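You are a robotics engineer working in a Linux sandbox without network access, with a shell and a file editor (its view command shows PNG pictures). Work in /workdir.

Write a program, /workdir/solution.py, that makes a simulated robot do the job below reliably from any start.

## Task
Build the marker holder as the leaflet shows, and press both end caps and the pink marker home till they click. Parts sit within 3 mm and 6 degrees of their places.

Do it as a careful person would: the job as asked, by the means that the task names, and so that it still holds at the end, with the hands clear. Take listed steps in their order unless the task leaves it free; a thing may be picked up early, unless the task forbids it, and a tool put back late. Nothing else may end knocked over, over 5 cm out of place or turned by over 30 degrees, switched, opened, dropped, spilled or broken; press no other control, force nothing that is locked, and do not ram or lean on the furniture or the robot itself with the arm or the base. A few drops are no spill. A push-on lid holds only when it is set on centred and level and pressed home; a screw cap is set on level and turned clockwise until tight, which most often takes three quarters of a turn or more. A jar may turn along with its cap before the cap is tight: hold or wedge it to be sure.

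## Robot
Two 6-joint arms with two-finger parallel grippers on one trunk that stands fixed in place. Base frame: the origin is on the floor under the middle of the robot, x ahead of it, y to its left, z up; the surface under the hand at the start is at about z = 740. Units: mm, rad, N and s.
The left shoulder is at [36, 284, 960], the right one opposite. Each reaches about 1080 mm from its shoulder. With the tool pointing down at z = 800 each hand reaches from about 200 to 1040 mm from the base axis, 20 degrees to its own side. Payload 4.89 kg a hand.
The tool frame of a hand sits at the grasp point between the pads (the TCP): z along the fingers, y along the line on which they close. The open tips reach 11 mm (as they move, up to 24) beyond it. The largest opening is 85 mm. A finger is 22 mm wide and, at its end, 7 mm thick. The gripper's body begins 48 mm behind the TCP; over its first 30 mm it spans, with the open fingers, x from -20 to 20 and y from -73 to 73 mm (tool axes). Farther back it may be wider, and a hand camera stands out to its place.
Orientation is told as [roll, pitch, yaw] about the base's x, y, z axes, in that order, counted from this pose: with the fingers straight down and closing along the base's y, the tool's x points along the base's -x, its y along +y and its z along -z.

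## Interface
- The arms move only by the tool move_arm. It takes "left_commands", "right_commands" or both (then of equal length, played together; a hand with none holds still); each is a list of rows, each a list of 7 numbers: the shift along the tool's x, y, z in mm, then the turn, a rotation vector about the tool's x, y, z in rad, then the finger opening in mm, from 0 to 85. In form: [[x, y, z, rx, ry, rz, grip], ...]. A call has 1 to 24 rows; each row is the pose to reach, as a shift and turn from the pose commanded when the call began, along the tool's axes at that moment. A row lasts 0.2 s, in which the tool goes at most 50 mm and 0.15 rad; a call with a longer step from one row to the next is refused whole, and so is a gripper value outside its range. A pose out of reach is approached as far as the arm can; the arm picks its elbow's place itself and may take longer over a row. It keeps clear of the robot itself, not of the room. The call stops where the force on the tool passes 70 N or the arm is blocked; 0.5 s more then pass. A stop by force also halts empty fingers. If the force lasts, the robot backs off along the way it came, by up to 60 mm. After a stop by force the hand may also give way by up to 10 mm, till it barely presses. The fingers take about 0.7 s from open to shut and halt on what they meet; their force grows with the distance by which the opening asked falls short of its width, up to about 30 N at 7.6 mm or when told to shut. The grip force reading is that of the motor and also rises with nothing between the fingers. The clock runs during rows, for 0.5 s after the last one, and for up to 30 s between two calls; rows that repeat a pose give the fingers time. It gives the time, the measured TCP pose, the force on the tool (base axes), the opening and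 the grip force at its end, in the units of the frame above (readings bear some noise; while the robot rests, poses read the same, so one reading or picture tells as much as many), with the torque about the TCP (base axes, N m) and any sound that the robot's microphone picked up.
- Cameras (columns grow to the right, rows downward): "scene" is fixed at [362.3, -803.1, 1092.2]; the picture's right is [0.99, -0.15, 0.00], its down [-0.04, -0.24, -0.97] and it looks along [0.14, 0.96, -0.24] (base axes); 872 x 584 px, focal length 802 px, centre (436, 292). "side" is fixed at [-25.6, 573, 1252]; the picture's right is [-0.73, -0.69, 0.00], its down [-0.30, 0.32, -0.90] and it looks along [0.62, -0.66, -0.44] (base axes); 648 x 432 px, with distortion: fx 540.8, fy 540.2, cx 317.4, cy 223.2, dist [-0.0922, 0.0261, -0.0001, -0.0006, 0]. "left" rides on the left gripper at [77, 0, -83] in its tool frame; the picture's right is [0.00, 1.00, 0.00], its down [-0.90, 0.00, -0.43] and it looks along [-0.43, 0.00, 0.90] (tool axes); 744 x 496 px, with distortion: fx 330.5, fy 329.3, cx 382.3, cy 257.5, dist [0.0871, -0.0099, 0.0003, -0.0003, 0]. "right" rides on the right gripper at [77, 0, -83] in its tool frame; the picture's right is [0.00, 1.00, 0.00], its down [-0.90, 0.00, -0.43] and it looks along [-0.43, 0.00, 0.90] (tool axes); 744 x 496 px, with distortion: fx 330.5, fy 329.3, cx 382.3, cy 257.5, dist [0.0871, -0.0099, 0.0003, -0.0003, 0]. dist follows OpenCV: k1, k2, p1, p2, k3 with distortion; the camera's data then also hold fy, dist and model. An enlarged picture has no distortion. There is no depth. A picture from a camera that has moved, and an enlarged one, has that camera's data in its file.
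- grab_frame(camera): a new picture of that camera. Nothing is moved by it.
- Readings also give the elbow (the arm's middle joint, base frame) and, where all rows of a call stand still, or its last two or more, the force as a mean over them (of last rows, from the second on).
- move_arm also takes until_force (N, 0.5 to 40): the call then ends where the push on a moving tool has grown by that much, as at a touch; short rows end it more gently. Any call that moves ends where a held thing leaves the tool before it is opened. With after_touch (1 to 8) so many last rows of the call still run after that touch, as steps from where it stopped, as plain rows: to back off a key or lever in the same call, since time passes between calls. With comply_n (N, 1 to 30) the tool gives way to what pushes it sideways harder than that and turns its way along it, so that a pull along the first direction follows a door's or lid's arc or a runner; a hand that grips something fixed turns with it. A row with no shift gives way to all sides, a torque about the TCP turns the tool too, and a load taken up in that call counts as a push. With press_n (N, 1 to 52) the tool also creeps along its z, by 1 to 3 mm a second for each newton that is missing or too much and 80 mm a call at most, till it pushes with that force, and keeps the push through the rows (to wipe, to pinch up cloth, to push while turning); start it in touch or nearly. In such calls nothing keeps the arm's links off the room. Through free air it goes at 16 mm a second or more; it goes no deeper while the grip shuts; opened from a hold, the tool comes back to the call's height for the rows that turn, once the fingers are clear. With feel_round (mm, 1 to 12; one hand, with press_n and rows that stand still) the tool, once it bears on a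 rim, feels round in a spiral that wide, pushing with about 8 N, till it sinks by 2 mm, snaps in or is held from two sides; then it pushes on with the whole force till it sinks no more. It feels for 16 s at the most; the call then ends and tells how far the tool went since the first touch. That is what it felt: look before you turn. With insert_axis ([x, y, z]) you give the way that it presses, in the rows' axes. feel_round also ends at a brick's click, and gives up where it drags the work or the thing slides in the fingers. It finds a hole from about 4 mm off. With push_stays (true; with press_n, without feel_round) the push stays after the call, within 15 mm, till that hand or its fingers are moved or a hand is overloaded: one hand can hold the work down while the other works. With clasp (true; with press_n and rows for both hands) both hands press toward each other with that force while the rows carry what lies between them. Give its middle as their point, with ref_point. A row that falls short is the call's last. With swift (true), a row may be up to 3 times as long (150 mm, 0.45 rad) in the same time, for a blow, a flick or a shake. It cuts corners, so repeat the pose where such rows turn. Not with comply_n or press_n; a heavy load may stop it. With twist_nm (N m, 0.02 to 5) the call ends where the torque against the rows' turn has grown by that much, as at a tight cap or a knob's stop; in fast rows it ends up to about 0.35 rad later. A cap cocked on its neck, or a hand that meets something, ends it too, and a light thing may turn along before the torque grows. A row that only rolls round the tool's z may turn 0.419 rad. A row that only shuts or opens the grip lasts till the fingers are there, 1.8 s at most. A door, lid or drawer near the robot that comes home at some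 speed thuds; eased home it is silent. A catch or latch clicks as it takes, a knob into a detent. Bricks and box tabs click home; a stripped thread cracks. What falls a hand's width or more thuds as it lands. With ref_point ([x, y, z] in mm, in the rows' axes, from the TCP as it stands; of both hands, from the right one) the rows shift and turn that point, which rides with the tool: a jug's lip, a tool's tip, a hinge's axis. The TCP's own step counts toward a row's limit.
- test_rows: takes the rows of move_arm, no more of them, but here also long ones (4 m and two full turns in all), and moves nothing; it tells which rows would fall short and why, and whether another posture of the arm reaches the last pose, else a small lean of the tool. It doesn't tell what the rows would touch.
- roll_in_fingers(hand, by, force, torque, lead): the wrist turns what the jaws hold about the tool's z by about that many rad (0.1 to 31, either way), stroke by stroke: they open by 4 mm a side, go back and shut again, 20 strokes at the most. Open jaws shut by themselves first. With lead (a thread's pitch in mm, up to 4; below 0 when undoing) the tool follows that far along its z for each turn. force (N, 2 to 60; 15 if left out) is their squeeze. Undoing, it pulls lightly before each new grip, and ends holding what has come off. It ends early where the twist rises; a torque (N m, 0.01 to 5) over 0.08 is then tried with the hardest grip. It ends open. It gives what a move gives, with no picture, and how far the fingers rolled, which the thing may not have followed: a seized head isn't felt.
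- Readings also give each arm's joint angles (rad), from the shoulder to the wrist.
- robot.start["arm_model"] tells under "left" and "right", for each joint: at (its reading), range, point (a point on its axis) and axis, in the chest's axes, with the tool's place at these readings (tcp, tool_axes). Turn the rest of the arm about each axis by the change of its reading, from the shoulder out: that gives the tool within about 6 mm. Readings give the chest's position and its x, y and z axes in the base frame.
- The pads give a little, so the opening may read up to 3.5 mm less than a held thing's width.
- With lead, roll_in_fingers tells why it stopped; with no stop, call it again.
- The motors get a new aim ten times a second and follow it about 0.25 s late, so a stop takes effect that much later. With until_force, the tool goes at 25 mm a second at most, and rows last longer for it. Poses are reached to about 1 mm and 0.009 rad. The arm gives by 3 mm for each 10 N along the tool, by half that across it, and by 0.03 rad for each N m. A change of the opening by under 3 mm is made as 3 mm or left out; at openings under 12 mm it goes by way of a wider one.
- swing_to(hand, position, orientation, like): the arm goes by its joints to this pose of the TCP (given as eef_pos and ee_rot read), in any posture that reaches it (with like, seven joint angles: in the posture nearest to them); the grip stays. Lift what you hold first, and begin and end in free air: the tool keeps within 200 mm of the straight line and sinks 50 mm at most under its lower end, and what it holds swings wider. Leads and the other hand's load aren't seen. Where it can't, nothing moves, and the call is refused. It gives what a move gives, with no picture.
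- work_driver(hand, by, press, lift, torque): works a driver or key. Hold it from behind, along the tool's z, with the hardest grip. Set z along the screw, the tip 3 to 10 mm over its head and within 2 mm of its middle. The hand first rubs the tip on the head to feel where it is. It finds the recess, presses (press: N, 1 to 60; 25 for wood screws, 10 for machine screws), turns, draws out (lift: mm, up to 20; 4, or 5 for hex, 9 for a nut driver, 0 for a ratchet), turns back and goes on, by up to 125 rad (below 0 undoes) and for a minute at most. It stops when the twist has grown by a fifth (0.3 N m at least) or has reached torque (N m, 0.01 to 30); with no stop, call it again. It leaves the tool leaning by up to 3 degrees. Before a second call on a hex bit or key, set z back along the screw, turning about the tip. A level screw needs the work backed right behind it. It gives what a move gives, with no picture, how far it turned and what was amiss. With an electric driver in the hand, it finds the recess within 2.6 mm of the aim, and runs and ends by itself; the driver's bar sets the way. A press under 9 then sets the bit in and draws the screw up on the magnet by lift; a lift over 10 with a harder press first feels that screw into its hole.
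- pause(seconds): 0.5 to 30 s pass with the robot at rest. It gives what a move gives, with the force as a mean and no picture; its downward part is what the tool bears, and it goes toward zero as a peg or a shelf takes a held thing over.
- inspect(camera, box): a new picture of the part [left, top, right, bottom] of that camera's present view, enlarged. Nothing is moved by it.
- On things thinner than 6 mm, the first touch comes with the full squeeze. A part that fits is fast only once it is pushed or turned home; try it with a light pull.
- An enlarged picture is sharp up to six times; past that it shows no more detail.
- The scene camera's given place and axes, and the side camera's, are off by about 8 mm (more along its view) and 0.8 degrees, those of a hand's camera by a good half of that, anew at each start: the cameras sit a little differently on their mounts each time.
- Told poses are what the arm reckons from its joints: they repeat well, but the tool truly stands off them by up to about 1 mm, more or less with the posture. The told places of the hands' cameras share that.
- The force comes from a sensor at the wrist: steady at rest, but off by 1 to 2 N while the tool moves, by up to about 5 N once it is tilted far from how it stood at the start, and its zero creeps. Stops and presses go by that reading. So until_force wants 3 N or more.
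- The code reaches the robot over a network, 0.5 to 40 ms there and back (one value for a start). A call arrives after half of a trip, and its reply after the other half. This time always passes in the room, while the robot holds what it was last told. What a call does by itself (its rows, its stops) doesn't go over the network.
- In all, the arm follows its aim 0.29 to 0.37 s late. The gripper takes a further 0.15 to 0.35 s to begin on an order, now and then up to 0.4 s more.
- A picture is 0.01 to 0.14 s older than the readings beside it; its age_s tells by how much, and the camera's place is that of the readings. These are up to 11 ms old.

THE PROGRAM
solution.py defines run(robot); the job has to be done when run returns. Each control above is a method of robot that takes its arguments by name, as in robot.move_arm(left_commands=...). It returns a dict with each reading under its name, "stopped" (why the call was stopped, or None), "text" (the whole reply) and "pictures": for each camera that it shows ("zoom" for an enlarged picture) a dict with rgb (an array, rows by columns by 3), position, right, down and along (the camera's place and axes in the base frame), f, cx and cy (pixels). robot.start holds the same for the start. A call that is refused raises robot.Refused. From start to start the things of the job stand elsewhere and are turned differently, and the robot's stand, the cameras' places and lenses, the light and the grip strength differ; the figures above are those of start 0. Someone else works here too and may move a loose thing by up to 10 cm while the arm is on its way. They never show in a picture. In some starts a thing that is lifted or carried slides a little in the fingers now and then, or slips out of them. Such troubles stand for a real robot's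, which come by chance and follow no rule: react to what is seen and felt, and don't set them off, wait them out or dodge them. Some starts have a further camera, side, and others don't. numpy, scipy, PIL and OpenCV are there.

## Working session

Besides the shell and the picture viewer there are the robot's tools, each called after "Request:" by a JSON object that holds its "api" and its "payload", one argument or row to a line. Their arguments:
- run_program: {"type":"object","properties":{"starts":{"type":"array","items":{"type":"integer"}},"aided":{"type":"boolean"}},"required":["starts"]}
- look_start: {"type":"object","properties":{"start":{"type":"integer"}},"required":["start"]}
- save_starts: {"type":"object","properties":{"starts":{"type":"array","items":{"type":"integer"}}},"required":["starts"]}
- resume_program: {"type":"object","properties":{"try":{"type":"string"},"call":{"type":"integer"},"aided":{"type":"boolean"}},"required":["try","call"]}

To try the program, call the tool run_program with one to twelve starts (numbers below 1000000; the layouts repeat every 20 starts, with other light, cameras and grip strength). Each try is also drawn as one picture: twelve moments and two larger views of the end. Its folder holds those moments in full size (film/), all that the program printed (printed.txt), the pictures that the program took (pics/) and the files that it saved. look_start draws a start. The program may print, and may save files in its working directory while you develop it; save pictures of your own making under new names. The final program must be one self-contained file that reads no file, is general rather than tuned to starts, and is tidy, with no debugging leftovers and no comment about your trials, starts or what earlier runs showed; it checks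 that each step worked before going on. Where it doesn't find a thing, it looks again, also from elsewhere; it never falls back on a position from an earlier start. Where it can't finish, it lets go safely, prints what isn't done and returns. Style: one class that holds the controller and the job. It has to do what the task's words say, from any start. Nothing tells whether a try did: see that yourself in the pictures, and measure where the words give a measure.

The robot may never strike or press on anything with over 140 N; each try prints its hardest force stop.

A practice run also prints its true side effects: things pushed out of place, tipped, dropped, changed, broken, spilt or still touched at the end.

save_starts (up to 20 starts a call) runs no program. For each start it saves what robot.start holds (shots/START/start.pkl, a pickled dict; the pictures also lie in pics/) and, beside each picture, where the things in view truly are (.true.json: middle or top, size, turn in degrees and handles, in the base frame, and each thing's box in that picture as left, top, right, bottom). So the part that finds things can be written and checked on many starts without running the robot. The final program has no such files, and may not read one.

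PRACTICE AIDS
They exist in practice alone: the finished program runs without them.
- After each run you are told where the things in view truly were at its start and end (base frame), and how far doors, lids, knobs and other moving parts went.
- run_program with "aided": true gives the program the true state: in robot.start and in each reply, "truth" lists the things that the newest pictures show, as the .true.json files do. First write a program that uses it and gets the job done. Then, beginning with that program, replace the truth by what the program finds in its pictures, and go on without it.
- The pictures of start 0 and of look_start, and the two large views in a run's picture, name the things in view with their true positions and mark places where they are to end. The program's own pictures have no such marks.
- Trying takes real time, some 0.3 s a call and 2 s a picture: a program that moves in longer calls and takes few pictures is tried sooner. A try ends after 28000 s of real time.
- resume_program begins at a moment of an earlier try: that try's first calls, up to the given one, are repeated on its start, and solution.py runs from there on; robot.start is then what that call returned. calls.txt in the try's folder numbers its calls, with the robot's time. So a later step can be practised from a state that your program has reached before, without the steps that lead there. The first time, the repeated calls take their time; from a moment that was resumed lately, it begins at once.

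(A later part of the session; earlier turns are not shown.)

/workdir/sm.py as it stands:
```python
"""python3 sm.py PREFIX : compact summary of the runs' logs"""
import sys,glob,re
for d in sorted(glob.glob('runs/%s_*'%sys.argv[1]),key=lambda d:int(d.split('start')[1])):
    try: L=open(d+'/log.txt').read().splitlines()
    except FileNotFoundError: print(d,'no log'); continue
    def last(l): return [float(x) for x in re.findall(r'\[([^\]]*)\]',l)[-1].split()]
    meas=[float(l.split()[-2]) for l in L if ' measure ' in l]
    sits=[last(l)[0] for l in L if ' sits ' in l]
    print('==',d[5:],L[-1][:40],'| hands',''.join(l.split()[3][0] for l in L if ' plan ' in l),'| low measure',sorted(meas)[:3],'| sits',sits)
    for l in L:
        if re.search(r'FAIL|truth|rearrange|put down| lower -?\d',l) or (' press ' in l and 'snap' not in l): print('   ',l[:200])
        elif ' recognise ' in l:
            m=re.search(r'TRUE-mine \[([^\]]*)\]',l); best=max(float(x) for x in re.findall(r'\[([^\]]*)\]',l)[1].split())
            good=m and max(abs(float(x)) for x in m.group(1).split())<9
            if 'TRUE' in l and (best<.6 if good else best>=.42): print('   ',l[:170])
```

Request:
{"api": "run_program", "payload": {
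  "starts": [200,201,122,203,124,206]
}}

```text
start 200: the program ran to its end; ended at 329 s after 332 calls; force stops 0; side effects: none; picture: runs/024_start200/film.png
truly, at the start (base frame, mm): holder base middle [550.0, -17.0, 806.0], turned 113.0 degrees; coil spring middle [454.0, 73.0, 758.0], turned 29.0 degrees; coil spring middle [390.0, 106.0, 758.0], turned 61.0 degrees; blue carriage middle [489.0, 246.0, 752.0], turned -96.0 degrees; red bridge middle [603.0, -181.0, 745.0], turned -6.0 degrees; end cap middle [370.0, 62.0, 747.0], turned -17.0 degrees; end cap middle [569.0, -120.0, 747.0], turned 96.0 degrees; pink marker middle [590.0, 113.0, 808.0], turned -103.0 degrees; sensor amplifier middle [598.0, -335.0, 748.0], turned -10.0 degrees; brown mailer left lid wing middle [593.0, -436.0, 741.0], turned to 0.0 degrees (shut 90.0, open 0.0); brown mailer left back ear middle [517.0, -432.0, 741.0], turned to 0.0 degrees (shut 90.0, open 0.0); brown mailer lid middle [593.0, -530.0, 741.0], turned to -0.0 degrees (shut 90.0, open 0.0); peg board middle [601.0, 161.0, 757.0], turned -103.0 degrees; brown mailer tuck flap middle [664.0, -530.0, 741.0], turned to -0.0 degrees (shut 90.0, open 0.0); mailer leaflet middle [847.0, -530.0, 873.0], turned -90.0 degrees; brown mailer back wall middle [519.0, -530.0, 741.0], turned to -0.0 degrees (shut 90.0, open 0.0)
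truly, at the end (base frame, mm): holder base middle [551.0, -17.0, 806.0], turned 113.0 degrees; coil spring middle [562.0, -45.0, 792.0], turned 10.0 degrees; coil spring middle [539.0, 11.0, 792.0], turned 41.0 degrees; blue carriage middle [551.0, -17.0, 822.0], turned 112.0 degrees; red bridge middle [550.0, -17.0, 857.0], turned -68.0 degrees; end cap middle [539.0, 11.0, 870.0], turned -17.0 degrees; end cap middle [562.0, -44.0, 870.0], turned 126.0 degrees; pink marker middle [551.0, -17.0, 874.0], turned -103.0 degrees; brown mailer front wall middle [369.0, -530.0, 741.0], turned to 0.0 degrees (shut 90.0, open 0.0); pinion middle [448.0, 560.0, 755.0], turned -90.0 degrees; brown mailer middle [444.0, -530.0, 741.0], turned -90.0 degrees; brown mailer left front ear middle [371.0, -432.0, 741.0], turned to -0.0 degrees (shut 90.0, open 0.0); brown mailer right front ear middle [371.0, -628.0, 741.0], turned to -0.0 degrees (shut 90.0, open 0.0); brown mailer left outer wall middle [444.0, -420.0, 741.0], turned to -0.0 degrees (shut 90.0, open 0.0); brown mailer right outer wall middle [444.0, -640.0, 741.0], turned to -0.0 degrees (shut 90.0, open 0.0); brown mailer back wall middle [519.0, -530.0, 741.0], turned to -0.0 degrees (shut 90.0, open 0.0)
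truly, parts that move: brown mailer left lid wing turns from 90 (shut) to 0 (open) degrees: 0 at the start, 0 to 0 on the way, 0 at the end; brown mailer left back ear turns from 90 (shut) to 0 (open) degrees: 0 at the start, 0 to 0 on the way, 0 at the end; brown mailer lid turns from 90 (shut) to 0 (open) degrees: -0 at the start, -0 to -0 on the way, -0 at the end; brown mailer tuck flap turns from 90 (shut) to 0 (open) degrees: -0 at the start, -0 to -0 on the way, -0 at the end; brown mailer back wall turns from 90 (shut) to 0 (open) degrees: -0 at the start, -0 to -0 on the way, -0 at the end; brown mailer left outer wall turns from 90 (shut) to 0 (open) degrees: -0 at the start, -0 to -0 on the way, -0 at the end; brown mailer right outer wall turns from 90 (shut) to 0 (open) degrees: -0 at the start, -0 to -0 on the way, -0 at the end; brown mailer left wall top turns from 90 (shut) to 0 (open) degrees: -0 at the start, -0 to -0 on the way, -0 at the end
The marker holder is built.

start 201: the program ran to its end; ended at 410 s after 407 calls; force stops 0; side effects: none; picture: runs/024_start201/film.png
truly, at the start (base frame, mm): holder base middle [482.0, -158.0, 806.0], turned -38.0 degrees; coil spring middle [524.0, 27.0, 758.0], turned 90.0 degrees; coil spring middle [533.0, 165.0, 758.0], turned 11.0 degrees; blue carriage middle [287.0, -22.0, 752.0], turned 106.0 degrees; red bridge middle [356.0, -242.0, 745.0], turned 83.0 degrees; end cap middle [393.0, -334.0, 747.0], turned 73.0 degrees; end cap middle [307.0, -311.0, 747.0], turned -172.0 degrees; pink marker middle [443.0, -9.0, 808.0], turned -99.0 degrees; sensor amplifier middle [498.0, -485.0, 748.0], turned -10.0 degrees; brown mailer left inner wall middle [344.0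, -508.0, 741.0], turned to -0.0 degrees (shut 90.0, open 0.0); brown mailer left wall top middle [344.0, -539.0, 741.0], turned to -0.0 degrees (shut 90.0, open 0.0); brown mailer left back ear middle [417.0, -582.0, 741.0], turned to 0.0 degrees (shut 90.0, open 0.0); brown mailer left lid wing middle [494.0, -586.0, 741.0], turned to 0.0 degrees (shut 90.0, open 0.0); brown mailer left outer wall middle [344.0, -570.0, 741.0], turned to -0.0 degrees (shut 90.0, open 0.0); peg board middle [451.0, 39.0, 757.0], turned -99.0 degrees; holder leaflet middle [700.0, -155.0, 873.0], turned -85.0 degrees
truly, at the end (base frame, mm): holder base middle [482.0, -158.0, 806.0], turned -38.0 degrees; coil spring middle [506.0, -177.0, 792.0], turned 112.0 degrees; coil spring middle [459.0, -139.0, 792.0], turned -4.0 degrees; blue carriage middle [483.0, -158.0, 822.0], turned 142.0 degrees; red bridge middle [482.0, -158.0, 857.0], turned 142.0 degrees; end cap middle [506.0, -177.0, 870.0], turned 73.0 degrees; end cap middle [459.0, -139.0, 870.0], turned -128.0 degrees; pink marker middle [483.0, -158.0, 874.0], turned -99.0 degrees; gripper body middle [437.0, 550.0, 770.0], turned -90.0 degrees; brown mailer left inner wall middle [344.0, -508.0, 741.0], turned to -0.0 degrees (shut 90.0, open 0.0); brown mailer left wall top middle [344.0, -539.0, 741.0], turned to -0.0 degrees (shut 90.0, open 0.0); brown mailer left outer wall middle [344.0, -570.0, 741.0], turned to -0.0 degrees (shut 90.0, open 0.0); brown mailer left back ear middle [417.0, -582.0, 741.0], turned to 0.0 degrees (shut 90.0, open 0.0); pinion middle [348.0, 410.0, 755.0], turned -90.0 degrees; sensor amplifier middle [498.0, -485.0, 748.0], turned -10.0 degrees; brown mailer left front ear middle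 [271.0, -582.0, 741.0], turned to -0.0 degrees (shut 90.0, open 0.0)
truly, parts that move: brown mailer left inner wall turns from 90 (shut) to 0 (open) degrees: -0 at the start, -0 to -0 on the way, -0 at the end; brown mailer left wall top turns from 90 (shut) to 0 (open) degrees: -0 at the start, -0 to -0 on the way, -0 at the end; brown mailer left back ear turns from 90 (shut) to 0 (open) degrees: 0 at the start, 0 to 0 on the way, 0 at the end; brown mailer left lid wing turns from 90 (shut) to 0 (open) degrees: 0 at the start, 0 to 0 on the way, 0 at the end; brown mailer left outer wall turns from 90 (shut) to 0 (open) degrees: -0 at the start, -0 to -0 on the way, -0 at the end; brown mailer left front ear turns from 90 (shut) to 0 (open) degrees: -0 at the start, -0 to -0 on the way, -0 at the end; brown mailer back wall turns from 90 (shut) to 0 (open) degrees: -0 at the start, -0 to -0 on the way, -0 at the end
The marker holder is built.

start 122: the program ran to its end; ended at 359 s after 353 calls; force stops 0; side effects: none; picture: runs/024_start122/film.png
truly, at the start (base frame, mm): holder base middle [515.0, 39.0, 806.0], turned -65.0 degrees; coil spring middle [352.0, -9.0, 758.0], turned -68.0 degrees; coil spring middle [477.0, 151.0, 758.0], turned 79.0 degrees; blue carriage middle [440.0, 224.0, 752.0], turned -16.0 degrees; red bridge middle [387.0, -110.0, 745.0], turned 177.0 degrees; end cap middle [483.0, -91.0, 747.0], turned 35.0 degrees; end cap middle [456.0, -196.0, 747.0], turned -163.0 degrees; pink marker middle [537.0, 221.0, 808.0], turned -124.0 degrees; peg board middle [564.0, 262.0, 757.0], turned -124.0 degrees; sensor amplifier middle [548.0, -335.0, 748.0], turned -10.0 degrees; scrap tray middle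 [518.0, 500.0, 754.0], turned -90.0 degrees; holder leaflet middle [724.0, -81.0, 873.0], turned -85.0 degrees; brown mailer left lid wing middle [543.0, -436.0, 741.0], turned to 0.0 degrees (shut 90.0, open 0.0); brown mailer left back ear middle [467.0, -432.0, 741.0], turned to 0.0 degrees (shut 90.0, open 0.0); mailer leaflet middle [797.0, -530.0, 873.0], turned -90.0 degrees; brown mailer left inner wall middle [394.0, -358.0, 741.0], turned to -0.0 degrees (shut 90.0, open 0.0)
truly, at the end (base frame, mm): holder base middle [515.0, 38.0, 806.0], turned -65.0 degrees; coil spring middle [503.0, 66.0, 792.0], turned -104.0 degrees; coil spring middle [528.0, 11.0, 792.0], turned 7.0 degrees; blue carriage middle [515.0, 38.0, 822.0], turned -65.0 degrees; red bridge middle [515.0, 38.0, 857.0], turned 115.0 degrees; end cap middle [528.0, 11.0, 870.0], turned 99.0 degrees; end cap middle [503.0, 66.0, 870.0], turned -162.0 degrees; pink marker middle [515.0, 38.0, 874.0], turned -124.0 degrees; pinion middle [398.0, 560.0, 755.0], turned -90.0 degrees; brown mailer middle [394.0, -530.0, 741.0], turned -90.0 degrees; brown mailer front wall middle [320.0, -530.0, 741.0], turned to 0.0 degrees (shut 90.0, open 0.0); brown mailer back wall middle [469.0, -530.0, 741.0], turned to -0.0 degrees (shut 90.0, open 0.0); brown mailer left outer wall middle [394.0, -420.0, 741.0], turned to -0.0 degrees (shut 90.0, open 0.0); brown mailer left front ear middle [321.0, -432.0, 741.0], turned to -0.0 degrees (shut 90.0, open 0.0); brown mailer right outer wall middle [394.0, -640.0, 741.0], turned to -0.0 degrees (shut 90.0, open 0.0); brown mailer right front ear middle [321.0, -628.0, 741.0], turned to -0.0 degrees (shut 90.0, open 0.0)
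truly, parts that move: brown mailer left lid wing turns from 90 (shut) to 0 (open) degrees: 0 at the start, 0 to 0 on the way, 0 at the end; brown mailer left back ear turns from 90 (shut) to 0 (open) degrees: 0 at the start, 0 to 0 on the way, 0 at the end; brown mailer left inner wall turns from 90 (shut) to 0 (open) degrees: -0 at the start, -0 to -0 on the way, -0 at the end; brown mailer front wall turns from 90 (shut) to 0 (open) degrees: 0 at the start, 0 to 0 on the way, 0 at the end; brown mailer back wall turns from 90 (shut) to 0 (open) degrees: -0 at the start, -0 to -0 on the way, -0 at the end; brown mailer left outer wall turns from 90 (shut) to 0 (open) degrees: -0 at the start, -0 to -0 on the way, -0 at the end; brown mailer left front ear turns from 90 (shut) to 0 (open) degrees: -0 at the start, -0 to -0 on the way, -0 at the end; brown mailer right outer wall turns from 90 (shut) to 0 (open) degrees: -0 at the start, -0 to -0 on the way, -0 at the end
The marker holder is built.

start 203: the program ran to its end; ended at 492 s after 524 calls; force stops 0; side effects: none; picture: runs/024_start203/film.png
truly, at the start (base frame, mm): holder base middle [590.0, -213.0, 806.0], turned 39.0 degrees; coil spring middle [635.0, 10.0, 758.0], turned -147.0 degrees; coil spring middle [759.0, 169.0, 767.0], turned -126.0 degrees; blue carriage middle [621.0, 207.0, 752.0], turned 141.0 degrees; red bridge middle [645.0, -43.0, 745.0], turned 169.0 degrees; end cap middle [737.0, -113.0, 747.0], turned -59.0 degrees; end cap middle [722.0, -156.0, 747.0], turned 130.0 degrees; pink marker middle [714.0, 69.0, 808.0], turned -109.0 degrees; brown mailer left inner wall middle [544.0, -408.0, 741.0], turned to -0.0 degrees (shut 90.0, open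 0.0); sensor amplifier middle [698.0, -385.0, 748.0], turned -10.0 degrees; brown mailer left wall top middle [544.0, -439.0, 741.0], turned to -0.0 degrees (shut 90.0, open 0.0); peg board middle [730.0, 116.0, 757.0], turned -109.0 degrees; brown mailer left outer wall middle [544.0, -470.0, 741.0], turned to -0.0 degrees (shut 90.0, open 0.0); brown mailer left back ear middle [617.0, -482.0, 741.0], turned to 0.0 degrees (shut 90.0, open 0.0); brown mailer left lid wing middle [693.0, -486.0, 741.0], turned to 0.0 degrees (shut 90.0, open 0.0); brown mailer left front ear middle [471.0, -482.0, 741.0], turned to -0.0 degrees (shut 90.0, open 0.0)
truly, at the end (base frame, mm): holder base middle [590.0, -213.0, 806.0], turned 39.0 degrees; coil spring middle [613.0, -194.0, 792.0], turned -141.0 degrees; coil spring middle [567.0, -232.0, 792.0], turned 74.0 degrees; blue carriage middle [590.0, -213.0, 822.0], turned -141.0 degrees; red bridge middle [590.0, -213.0, 857.0], turned -141.0 degrees; end cap middle [567.0, -232.0, 870.0], turned -66.0 degrees; end cap middle [614.0, -194.0, 870.0], turned 84.0 degrees; pink marker middle [590.0, -213.0, 874.0], turned -109.0 degrees; brown mailer left front ear middle [471.0, -482.0, 741.0], turned to -0.0 degrees (shut 90.0, open 0.0); brown mailer front wall middle [469.0, -580.0, 741.0], turned to 0.0 degrees (shut 90.0, open 0.0); pinion middle [548.0, 510.0, 755.0], turned -90.0 degrees; brown mailer left outer wall middle [544.0, -470.0, 741.0], turned to -0.0 degrees (shut 90.0, open 0.0); brown mailer middle [544.0, -580.0, 741.0], turned -90.0 degrees; brown mailer right front ear middle [471.0, -678.0, 741.0], turned to -0.0 degrees (shut 90.0, open 0.0); brown mailer left wall top middle [544.0, -439.0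, 741.0], turned to -0.0 degrees (shut 90.0, open 0.0); brown mailer left inner wall middle [544.0, -408.0, 741.0], turned to -0.0 degrees (shut 90.0, open 0.0)
truly, parts that move: brown mailer left inner wall turns from 90 (shut) to 0 (open) degrees: -0 at the start, -0 to -0 on the way, -0 at the end; brown mailer left wall top turns from 90 (shut) to 0 (open) degrees: -0 at the start, -0 to -0 on the way, -0 at the end; brown mailer left outer wall turns from 90 (shut) to 0 (open) degrees: -0 at the start, -0 to -0 on the way, -0 at the end; brown mailer left back ear turns from 90 (shut) to 0 (open) degrees: 0 at the start, 0 to 0 on the way, 0 at the end; brown mailer left lid wing turns from 90 (shut) to 0 (open) degrees: 0 at the start, 0 to 0 on the way, 0 at the end; brown mailer left front ear turns from 90 (shut) to 0 (open) degrees: -0 at the start, -0 to -0 on the way, -0 at the end; brown mailer front wall turns from 90 (shut) to 0 (open) degrees: 0 at the start, 0 to 0 on the way, 0 at the end; brown mailer right front ear turns from 90 (shut) to 0 (open) degrees: -0 at the start, -0 to -0 on the way, -0 at the end
The marker holder is built.

start 124: the program ran to its end; ended at 426 s after 412 calls; force stops 0; side effects: none; picture: runs/024_start124/film.png
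truly, at the start (base frame, mm): holder base middle [755.0, 116.0, 806.0], turned -84.0 degrees; coil spring middle [935.0, -99.0, 758.0], turned -85.0 degrees; coil spring middle [818.0, 224.0, 758.0], turned 101.0 degrees; blue carriage middle [755.0, -45.0, 752.0], turned -159.0 degrees; red bridge middle [863.0, -138.0, 745.0], turned -33.0 degrees; end cap middle [921.0, 221.0, 747.0], turned 70.0 degrees; end cap middle [896.0, -225.0, 747.0], turned -62.0 degrees; pink marker middle [868.0, 148.0, 808.0], turned -90.0 degrees; pinion middle [748.0, 510.0, 755.0], turned -90.0 degrees; brown mailer left inner wall middle [744.0, -408.0, 741.0], turned to -0.0 degrees (shut 90.0, open 0.0); brown mailer left front ear middle [671.0, -482.0, 741.0], turned to -0.0 degrees (shut 90.0, open 0.0); brown mailer left wall top middle [744.0, -439.0, 741.0], turned to -0.0 degrees (shut 90.0, open 0.0); scrap tray middle [868.0, 450.0, 754.0], turned -90.0 degrees; brown mailer left outer wall middle [744.0, -470.0, 741.0], turned to -0.0 degrees (shut 90.0, open 0.0); peg board middle [868.0, 197.0, 757.0], turned -90.0 degrees; brown mailer left back ear middle [817.0, -482.0, 741.0], turned to 0.0 degrees (shut 90.0, open 0.0)
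truly, at the end (base frame, mm): holder base middle [756.0, 116.0, 806.0], turned -84.0 degrees; coil spring middle [752.0, 146.0, 792.0], turned -109.0 degrees; coil spring middle [758.0, 87.0, 792.0], turned 156.0 degrees; blue carriage middle [756.0, 116.0, 822.0], turned 96.0 degrees; red bridge middle [755.0, 116.0, 857.0], turned 96.0 degrees; end cap middle [759.0, 87.0, 870.0], turned 71.0 degrees; end cap middle [752.0, 146.0, 870.0], turned -33.0 degrees; pink marker middle [756.0, 116.0, 874.0], turned -90.0 degrees; brown mailer left front ear middle [671.0, -482.0, 741.0], turned to -0.0 degrees (shut 90.0, open 0.0); brown mailer front wall middle [669.0, -580.0, 741.0], turned to 0.0 degrees (shut 90.0, open 0.0)
truly, parts that move: brown mailer left inner wall turns from 90 (shut) to 0 (open) degrees: -0 at the start, -0 to -0 on the way, -0 at the end; brown mailer left front ear turns from 90 (shut) to 0 (open) degrees: -0 at the start, -0 to -0 on the way, -0 at the end; brown mailer left wall top turns from 90 (shut) to 0 (open) degrees: -0 at the start, -0 to -0 on the way, -0 at the end; brown mailer left outer wall turns from 90 (shut) to 0 (open) degrees: -0 at the start, -0 to -0 on the way, -0 at the end; brown mailer left back ear turns from 90 (shut) to 0 (open) degrees: 0 at the start, 0 to 0 on the way, 0 at the end; brown mailer front wall turns from 90 (shut) to 0 (open) degrees: 0 at the start, 0 to 0 on the way, 0 at the end; brown mailer left lid wing turns from 90 (shut) to 0 (open) degrees: 0 at the start, 0 to 0 on the way, 0 at the end; brown mailer tuck flap turns from 90 (shut) to 0 (open) degrees: -0 at the start, -0 to -0 on the way, -0 at the end
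The marker holder is built.

start 206: the program ran to its end; ended at 319 s after 323 calls; force stops 0; side effects: none; picture: runs/024_start206/film.png
truly, at the start (base frame, mm): holder base middle [336.0, -82.0, 806.0], turned 25.0 degrees; coil spring middle [484.0, 21.0, 758.0], turned 95.0 degrees; coil spring middle [538.0, 80.0, 758.0], turned 120.0 degrees; blue carriage middle [312.0, 183.0, 752.0], turned -23.0 degrees; red bridge middle [471.0, -28.0, 745.0], turned -16.0 degrees; end cap middle [572.0, 139.0, 747.0], turned -6.0 degrees; end cap middle [462.0, -176.0, 747.0], turned 1.0 degrees; pink marker middle [413.0, 94.0, 808.0], turned -121.0 degrees; holder leaflet middle [722.0, 37.0, 873.0], turned -82.0 degrees; peg board middle [439.0, 136.0, 757.0], turned -121.0 degrees; sensor amplifier middle [498.0, -385.0, 748.0], turned -10.0 degrees; mailer leaflet middle [747.0, -580.0, 873.0], turned -90.0 degrees; brown mailer left lid wing middle [493.0, -486.0, 741.0], turned to 0.0 degrees (shut 90.0, open 0.0); brown mailer tuck flap middle [564.0, -580.0, 741.0], turned to -0.0 degrees (shut 90.0, open 0.0); brown mailer left back ear middle [417.0, -482.0, 741.0], turned to 0.0 degrees (shut 90.0, open 0.0)
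truly, at the end (base frame, mm): holder base middle [336.0, -82.0, 806.0], turned 25.0 degrees; coil spring middle [364.0, -69.0, 792.0], turned 106.0 degrees; coil spring middle [309.0, -95.0, 792.0], turned 109.0 degrees; blue carriage middle [336.0, -82.0, 822.0], turned 25.0 degrees; red bridge middle [336.0, -82.0, 857.0], turned 25.0 degrees; end cap middle [309.0, -95.0, 870.0], turned -4.0 degrees; end cap middle [363.0, -69.0, 870.0], turned 1.0 degrees; pink marker middle [336.0, -82.0, 874.0], turned -121.0 degrees; pinion middle [348.0, 510.0, 755.0], turned -90.0 degrees; brown mailer left back ear middle [417.0, -482.0, 741.0], turned to 0.0 degrees (shut 90.0, open 0.0); brown mailer left outer wall middle [344.0, -470.0, 741.0], turned to -0.0 degrees (shut 90.0, open 0.0); brown mailer middle [344.0, -580.0, 741.0], turned -90.0 degrees; brown mailer back wall middle [419.0, -580.0, 741.0], turned to -0.0 degrees (shut 90.0, open 0.0); brown mailer left wall top middle [344.0, -439.0, 741.0], turned to -0.0 degrees (shut 90.0, open 0.0); scrap tray middle [468.0, 450.0, 754.0], turned -90.0 degrees; gripper body middle [437.0, 650.0, 770.0], turned -90.0 degrees
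truly, parts that move: brown mailer left lid wing turns from 90 (shut) to 0 (open) degrees: 0 at the start, 0 to 0 on the way, 0 at the end; brown mailer tuck flap turns from 90 (shut) to 0 (open) degrees: -0 at the start, -0 to -0 on the way, -0 at the end; brown mailer left back ear turns from 90 (shut) to 0 (open) degrees: 0 at the start, 0 to 0 on the way, 0 at the end; brown mailer left outer wall turns from 90 (shut) to 0 (open) degrees: -0 at the start, -0 to -0 on the way, -0 at the end; brown mailer back wall turns from 90 (shut) to 0 (open) degrees: -0 at the start, -0 to -0 on the way, -0 at the end; brown mailer left wall top turns from 90 (shut) to 0 (open) degrees: -0 at the start, -0 to -0 on the way, -0 at the end; brown mailer left front ear turns from 90 (shut) to 0 (open) degrees: -0 at the start, -0 to -0 on the way, -0 at the end; brown mailer left inner wall turns from 90 (shut) to 0 (open) degrees: -0 at the start, -0 to -0 on the way, -0 at the end
The marker holder is built.
```

```bash
cd /workdir && wc -l src/*.py && cat mk.sh && ls runs | tail -5
```

```text
  331 src/a_geometry.py
  153 src/b_fit.py
  143 src/c_find.py
  864 src/d_job.py
   37 src/x_drop.py
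   48 src/x_drop2.py
   27 src/x_exp.py
   35 src/y_dev.py
   35 src/z_aided.py
 1673 total
cd /workdir; cat src/a_geometry.py src/b_fit.py src/c_find.py src/d_job.py src/y_dev.py > solution.py; python3 -c "import solution"
024_start124
024_start200
024_start201
024_start203
024_start206
```

```bash
cd /workdir && python3 sm.py 024 | awk '/^==/{n=0} n++<17' | sed 's/has slipped out of the fingers/SLIP/; s/is not where it was/GONE/; s/base \[[^|]*|//' | cut -c1-190
```

```text
== 024_start122 359 END 7  | hands llllllll | low measure [0.0, 0.54, 0.55] | sits [0.85, 0.89, 0.96, 0.96, 0.86, 0.88, 0.8]
    221 FAIL the cap GONE [483.63 -91.01 813.47] 
== 024_start124 426 END 7  | hands lrlrlrl | low measure [0.61, 0.61, 0.62] | sits [0.86, 0.88, 0.92, 1.0, 0.86, 0.9, 0.79]
== 024_start200 329 END 7  | hands lllllll | low measure [0.54, 0.55, 0.57] | sits [0.83, 0.87, 0.86, 0.94, 0.86, 0.86, 0.8]
== 024_start201 410 END 7  | hands lllrrrll | low measure [0.0, 0.52, 0.58] | sits [0.91, 0.9, 0.95, 0.9, 0.88, 0.87, 0.81]
    184 lower 0 70.09 [-0.1, 0.3, 0.6] 
    230 FAIL the bridge GONE [356.14 -242.66 764.71] 
== 024_start203 492 END 7  | hands llrrrrrr | low measure [0.47, 0.51, 0.54] | sits [0.78, 0.04, 0.84, 0.97, 1.0, 0.9, 0.87, 0.83]
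    140 FAIL the spring SLIP [709.13 56.9 944.72] 
    205 rearrange spring right 1.89 0.66 -0.91 3.13 
    254 put down spring [619.76 -100.22 741.51] [0. -0. 1.] [-0.31 0.19 2.21] 
== 024_start206 319 END 7  | hands lllllll | low measure [0.52, 0.55, 0.55] | sits [0.87, 0.83, 0.92, 0.99, 0.91, 0.89, 0.78]
```

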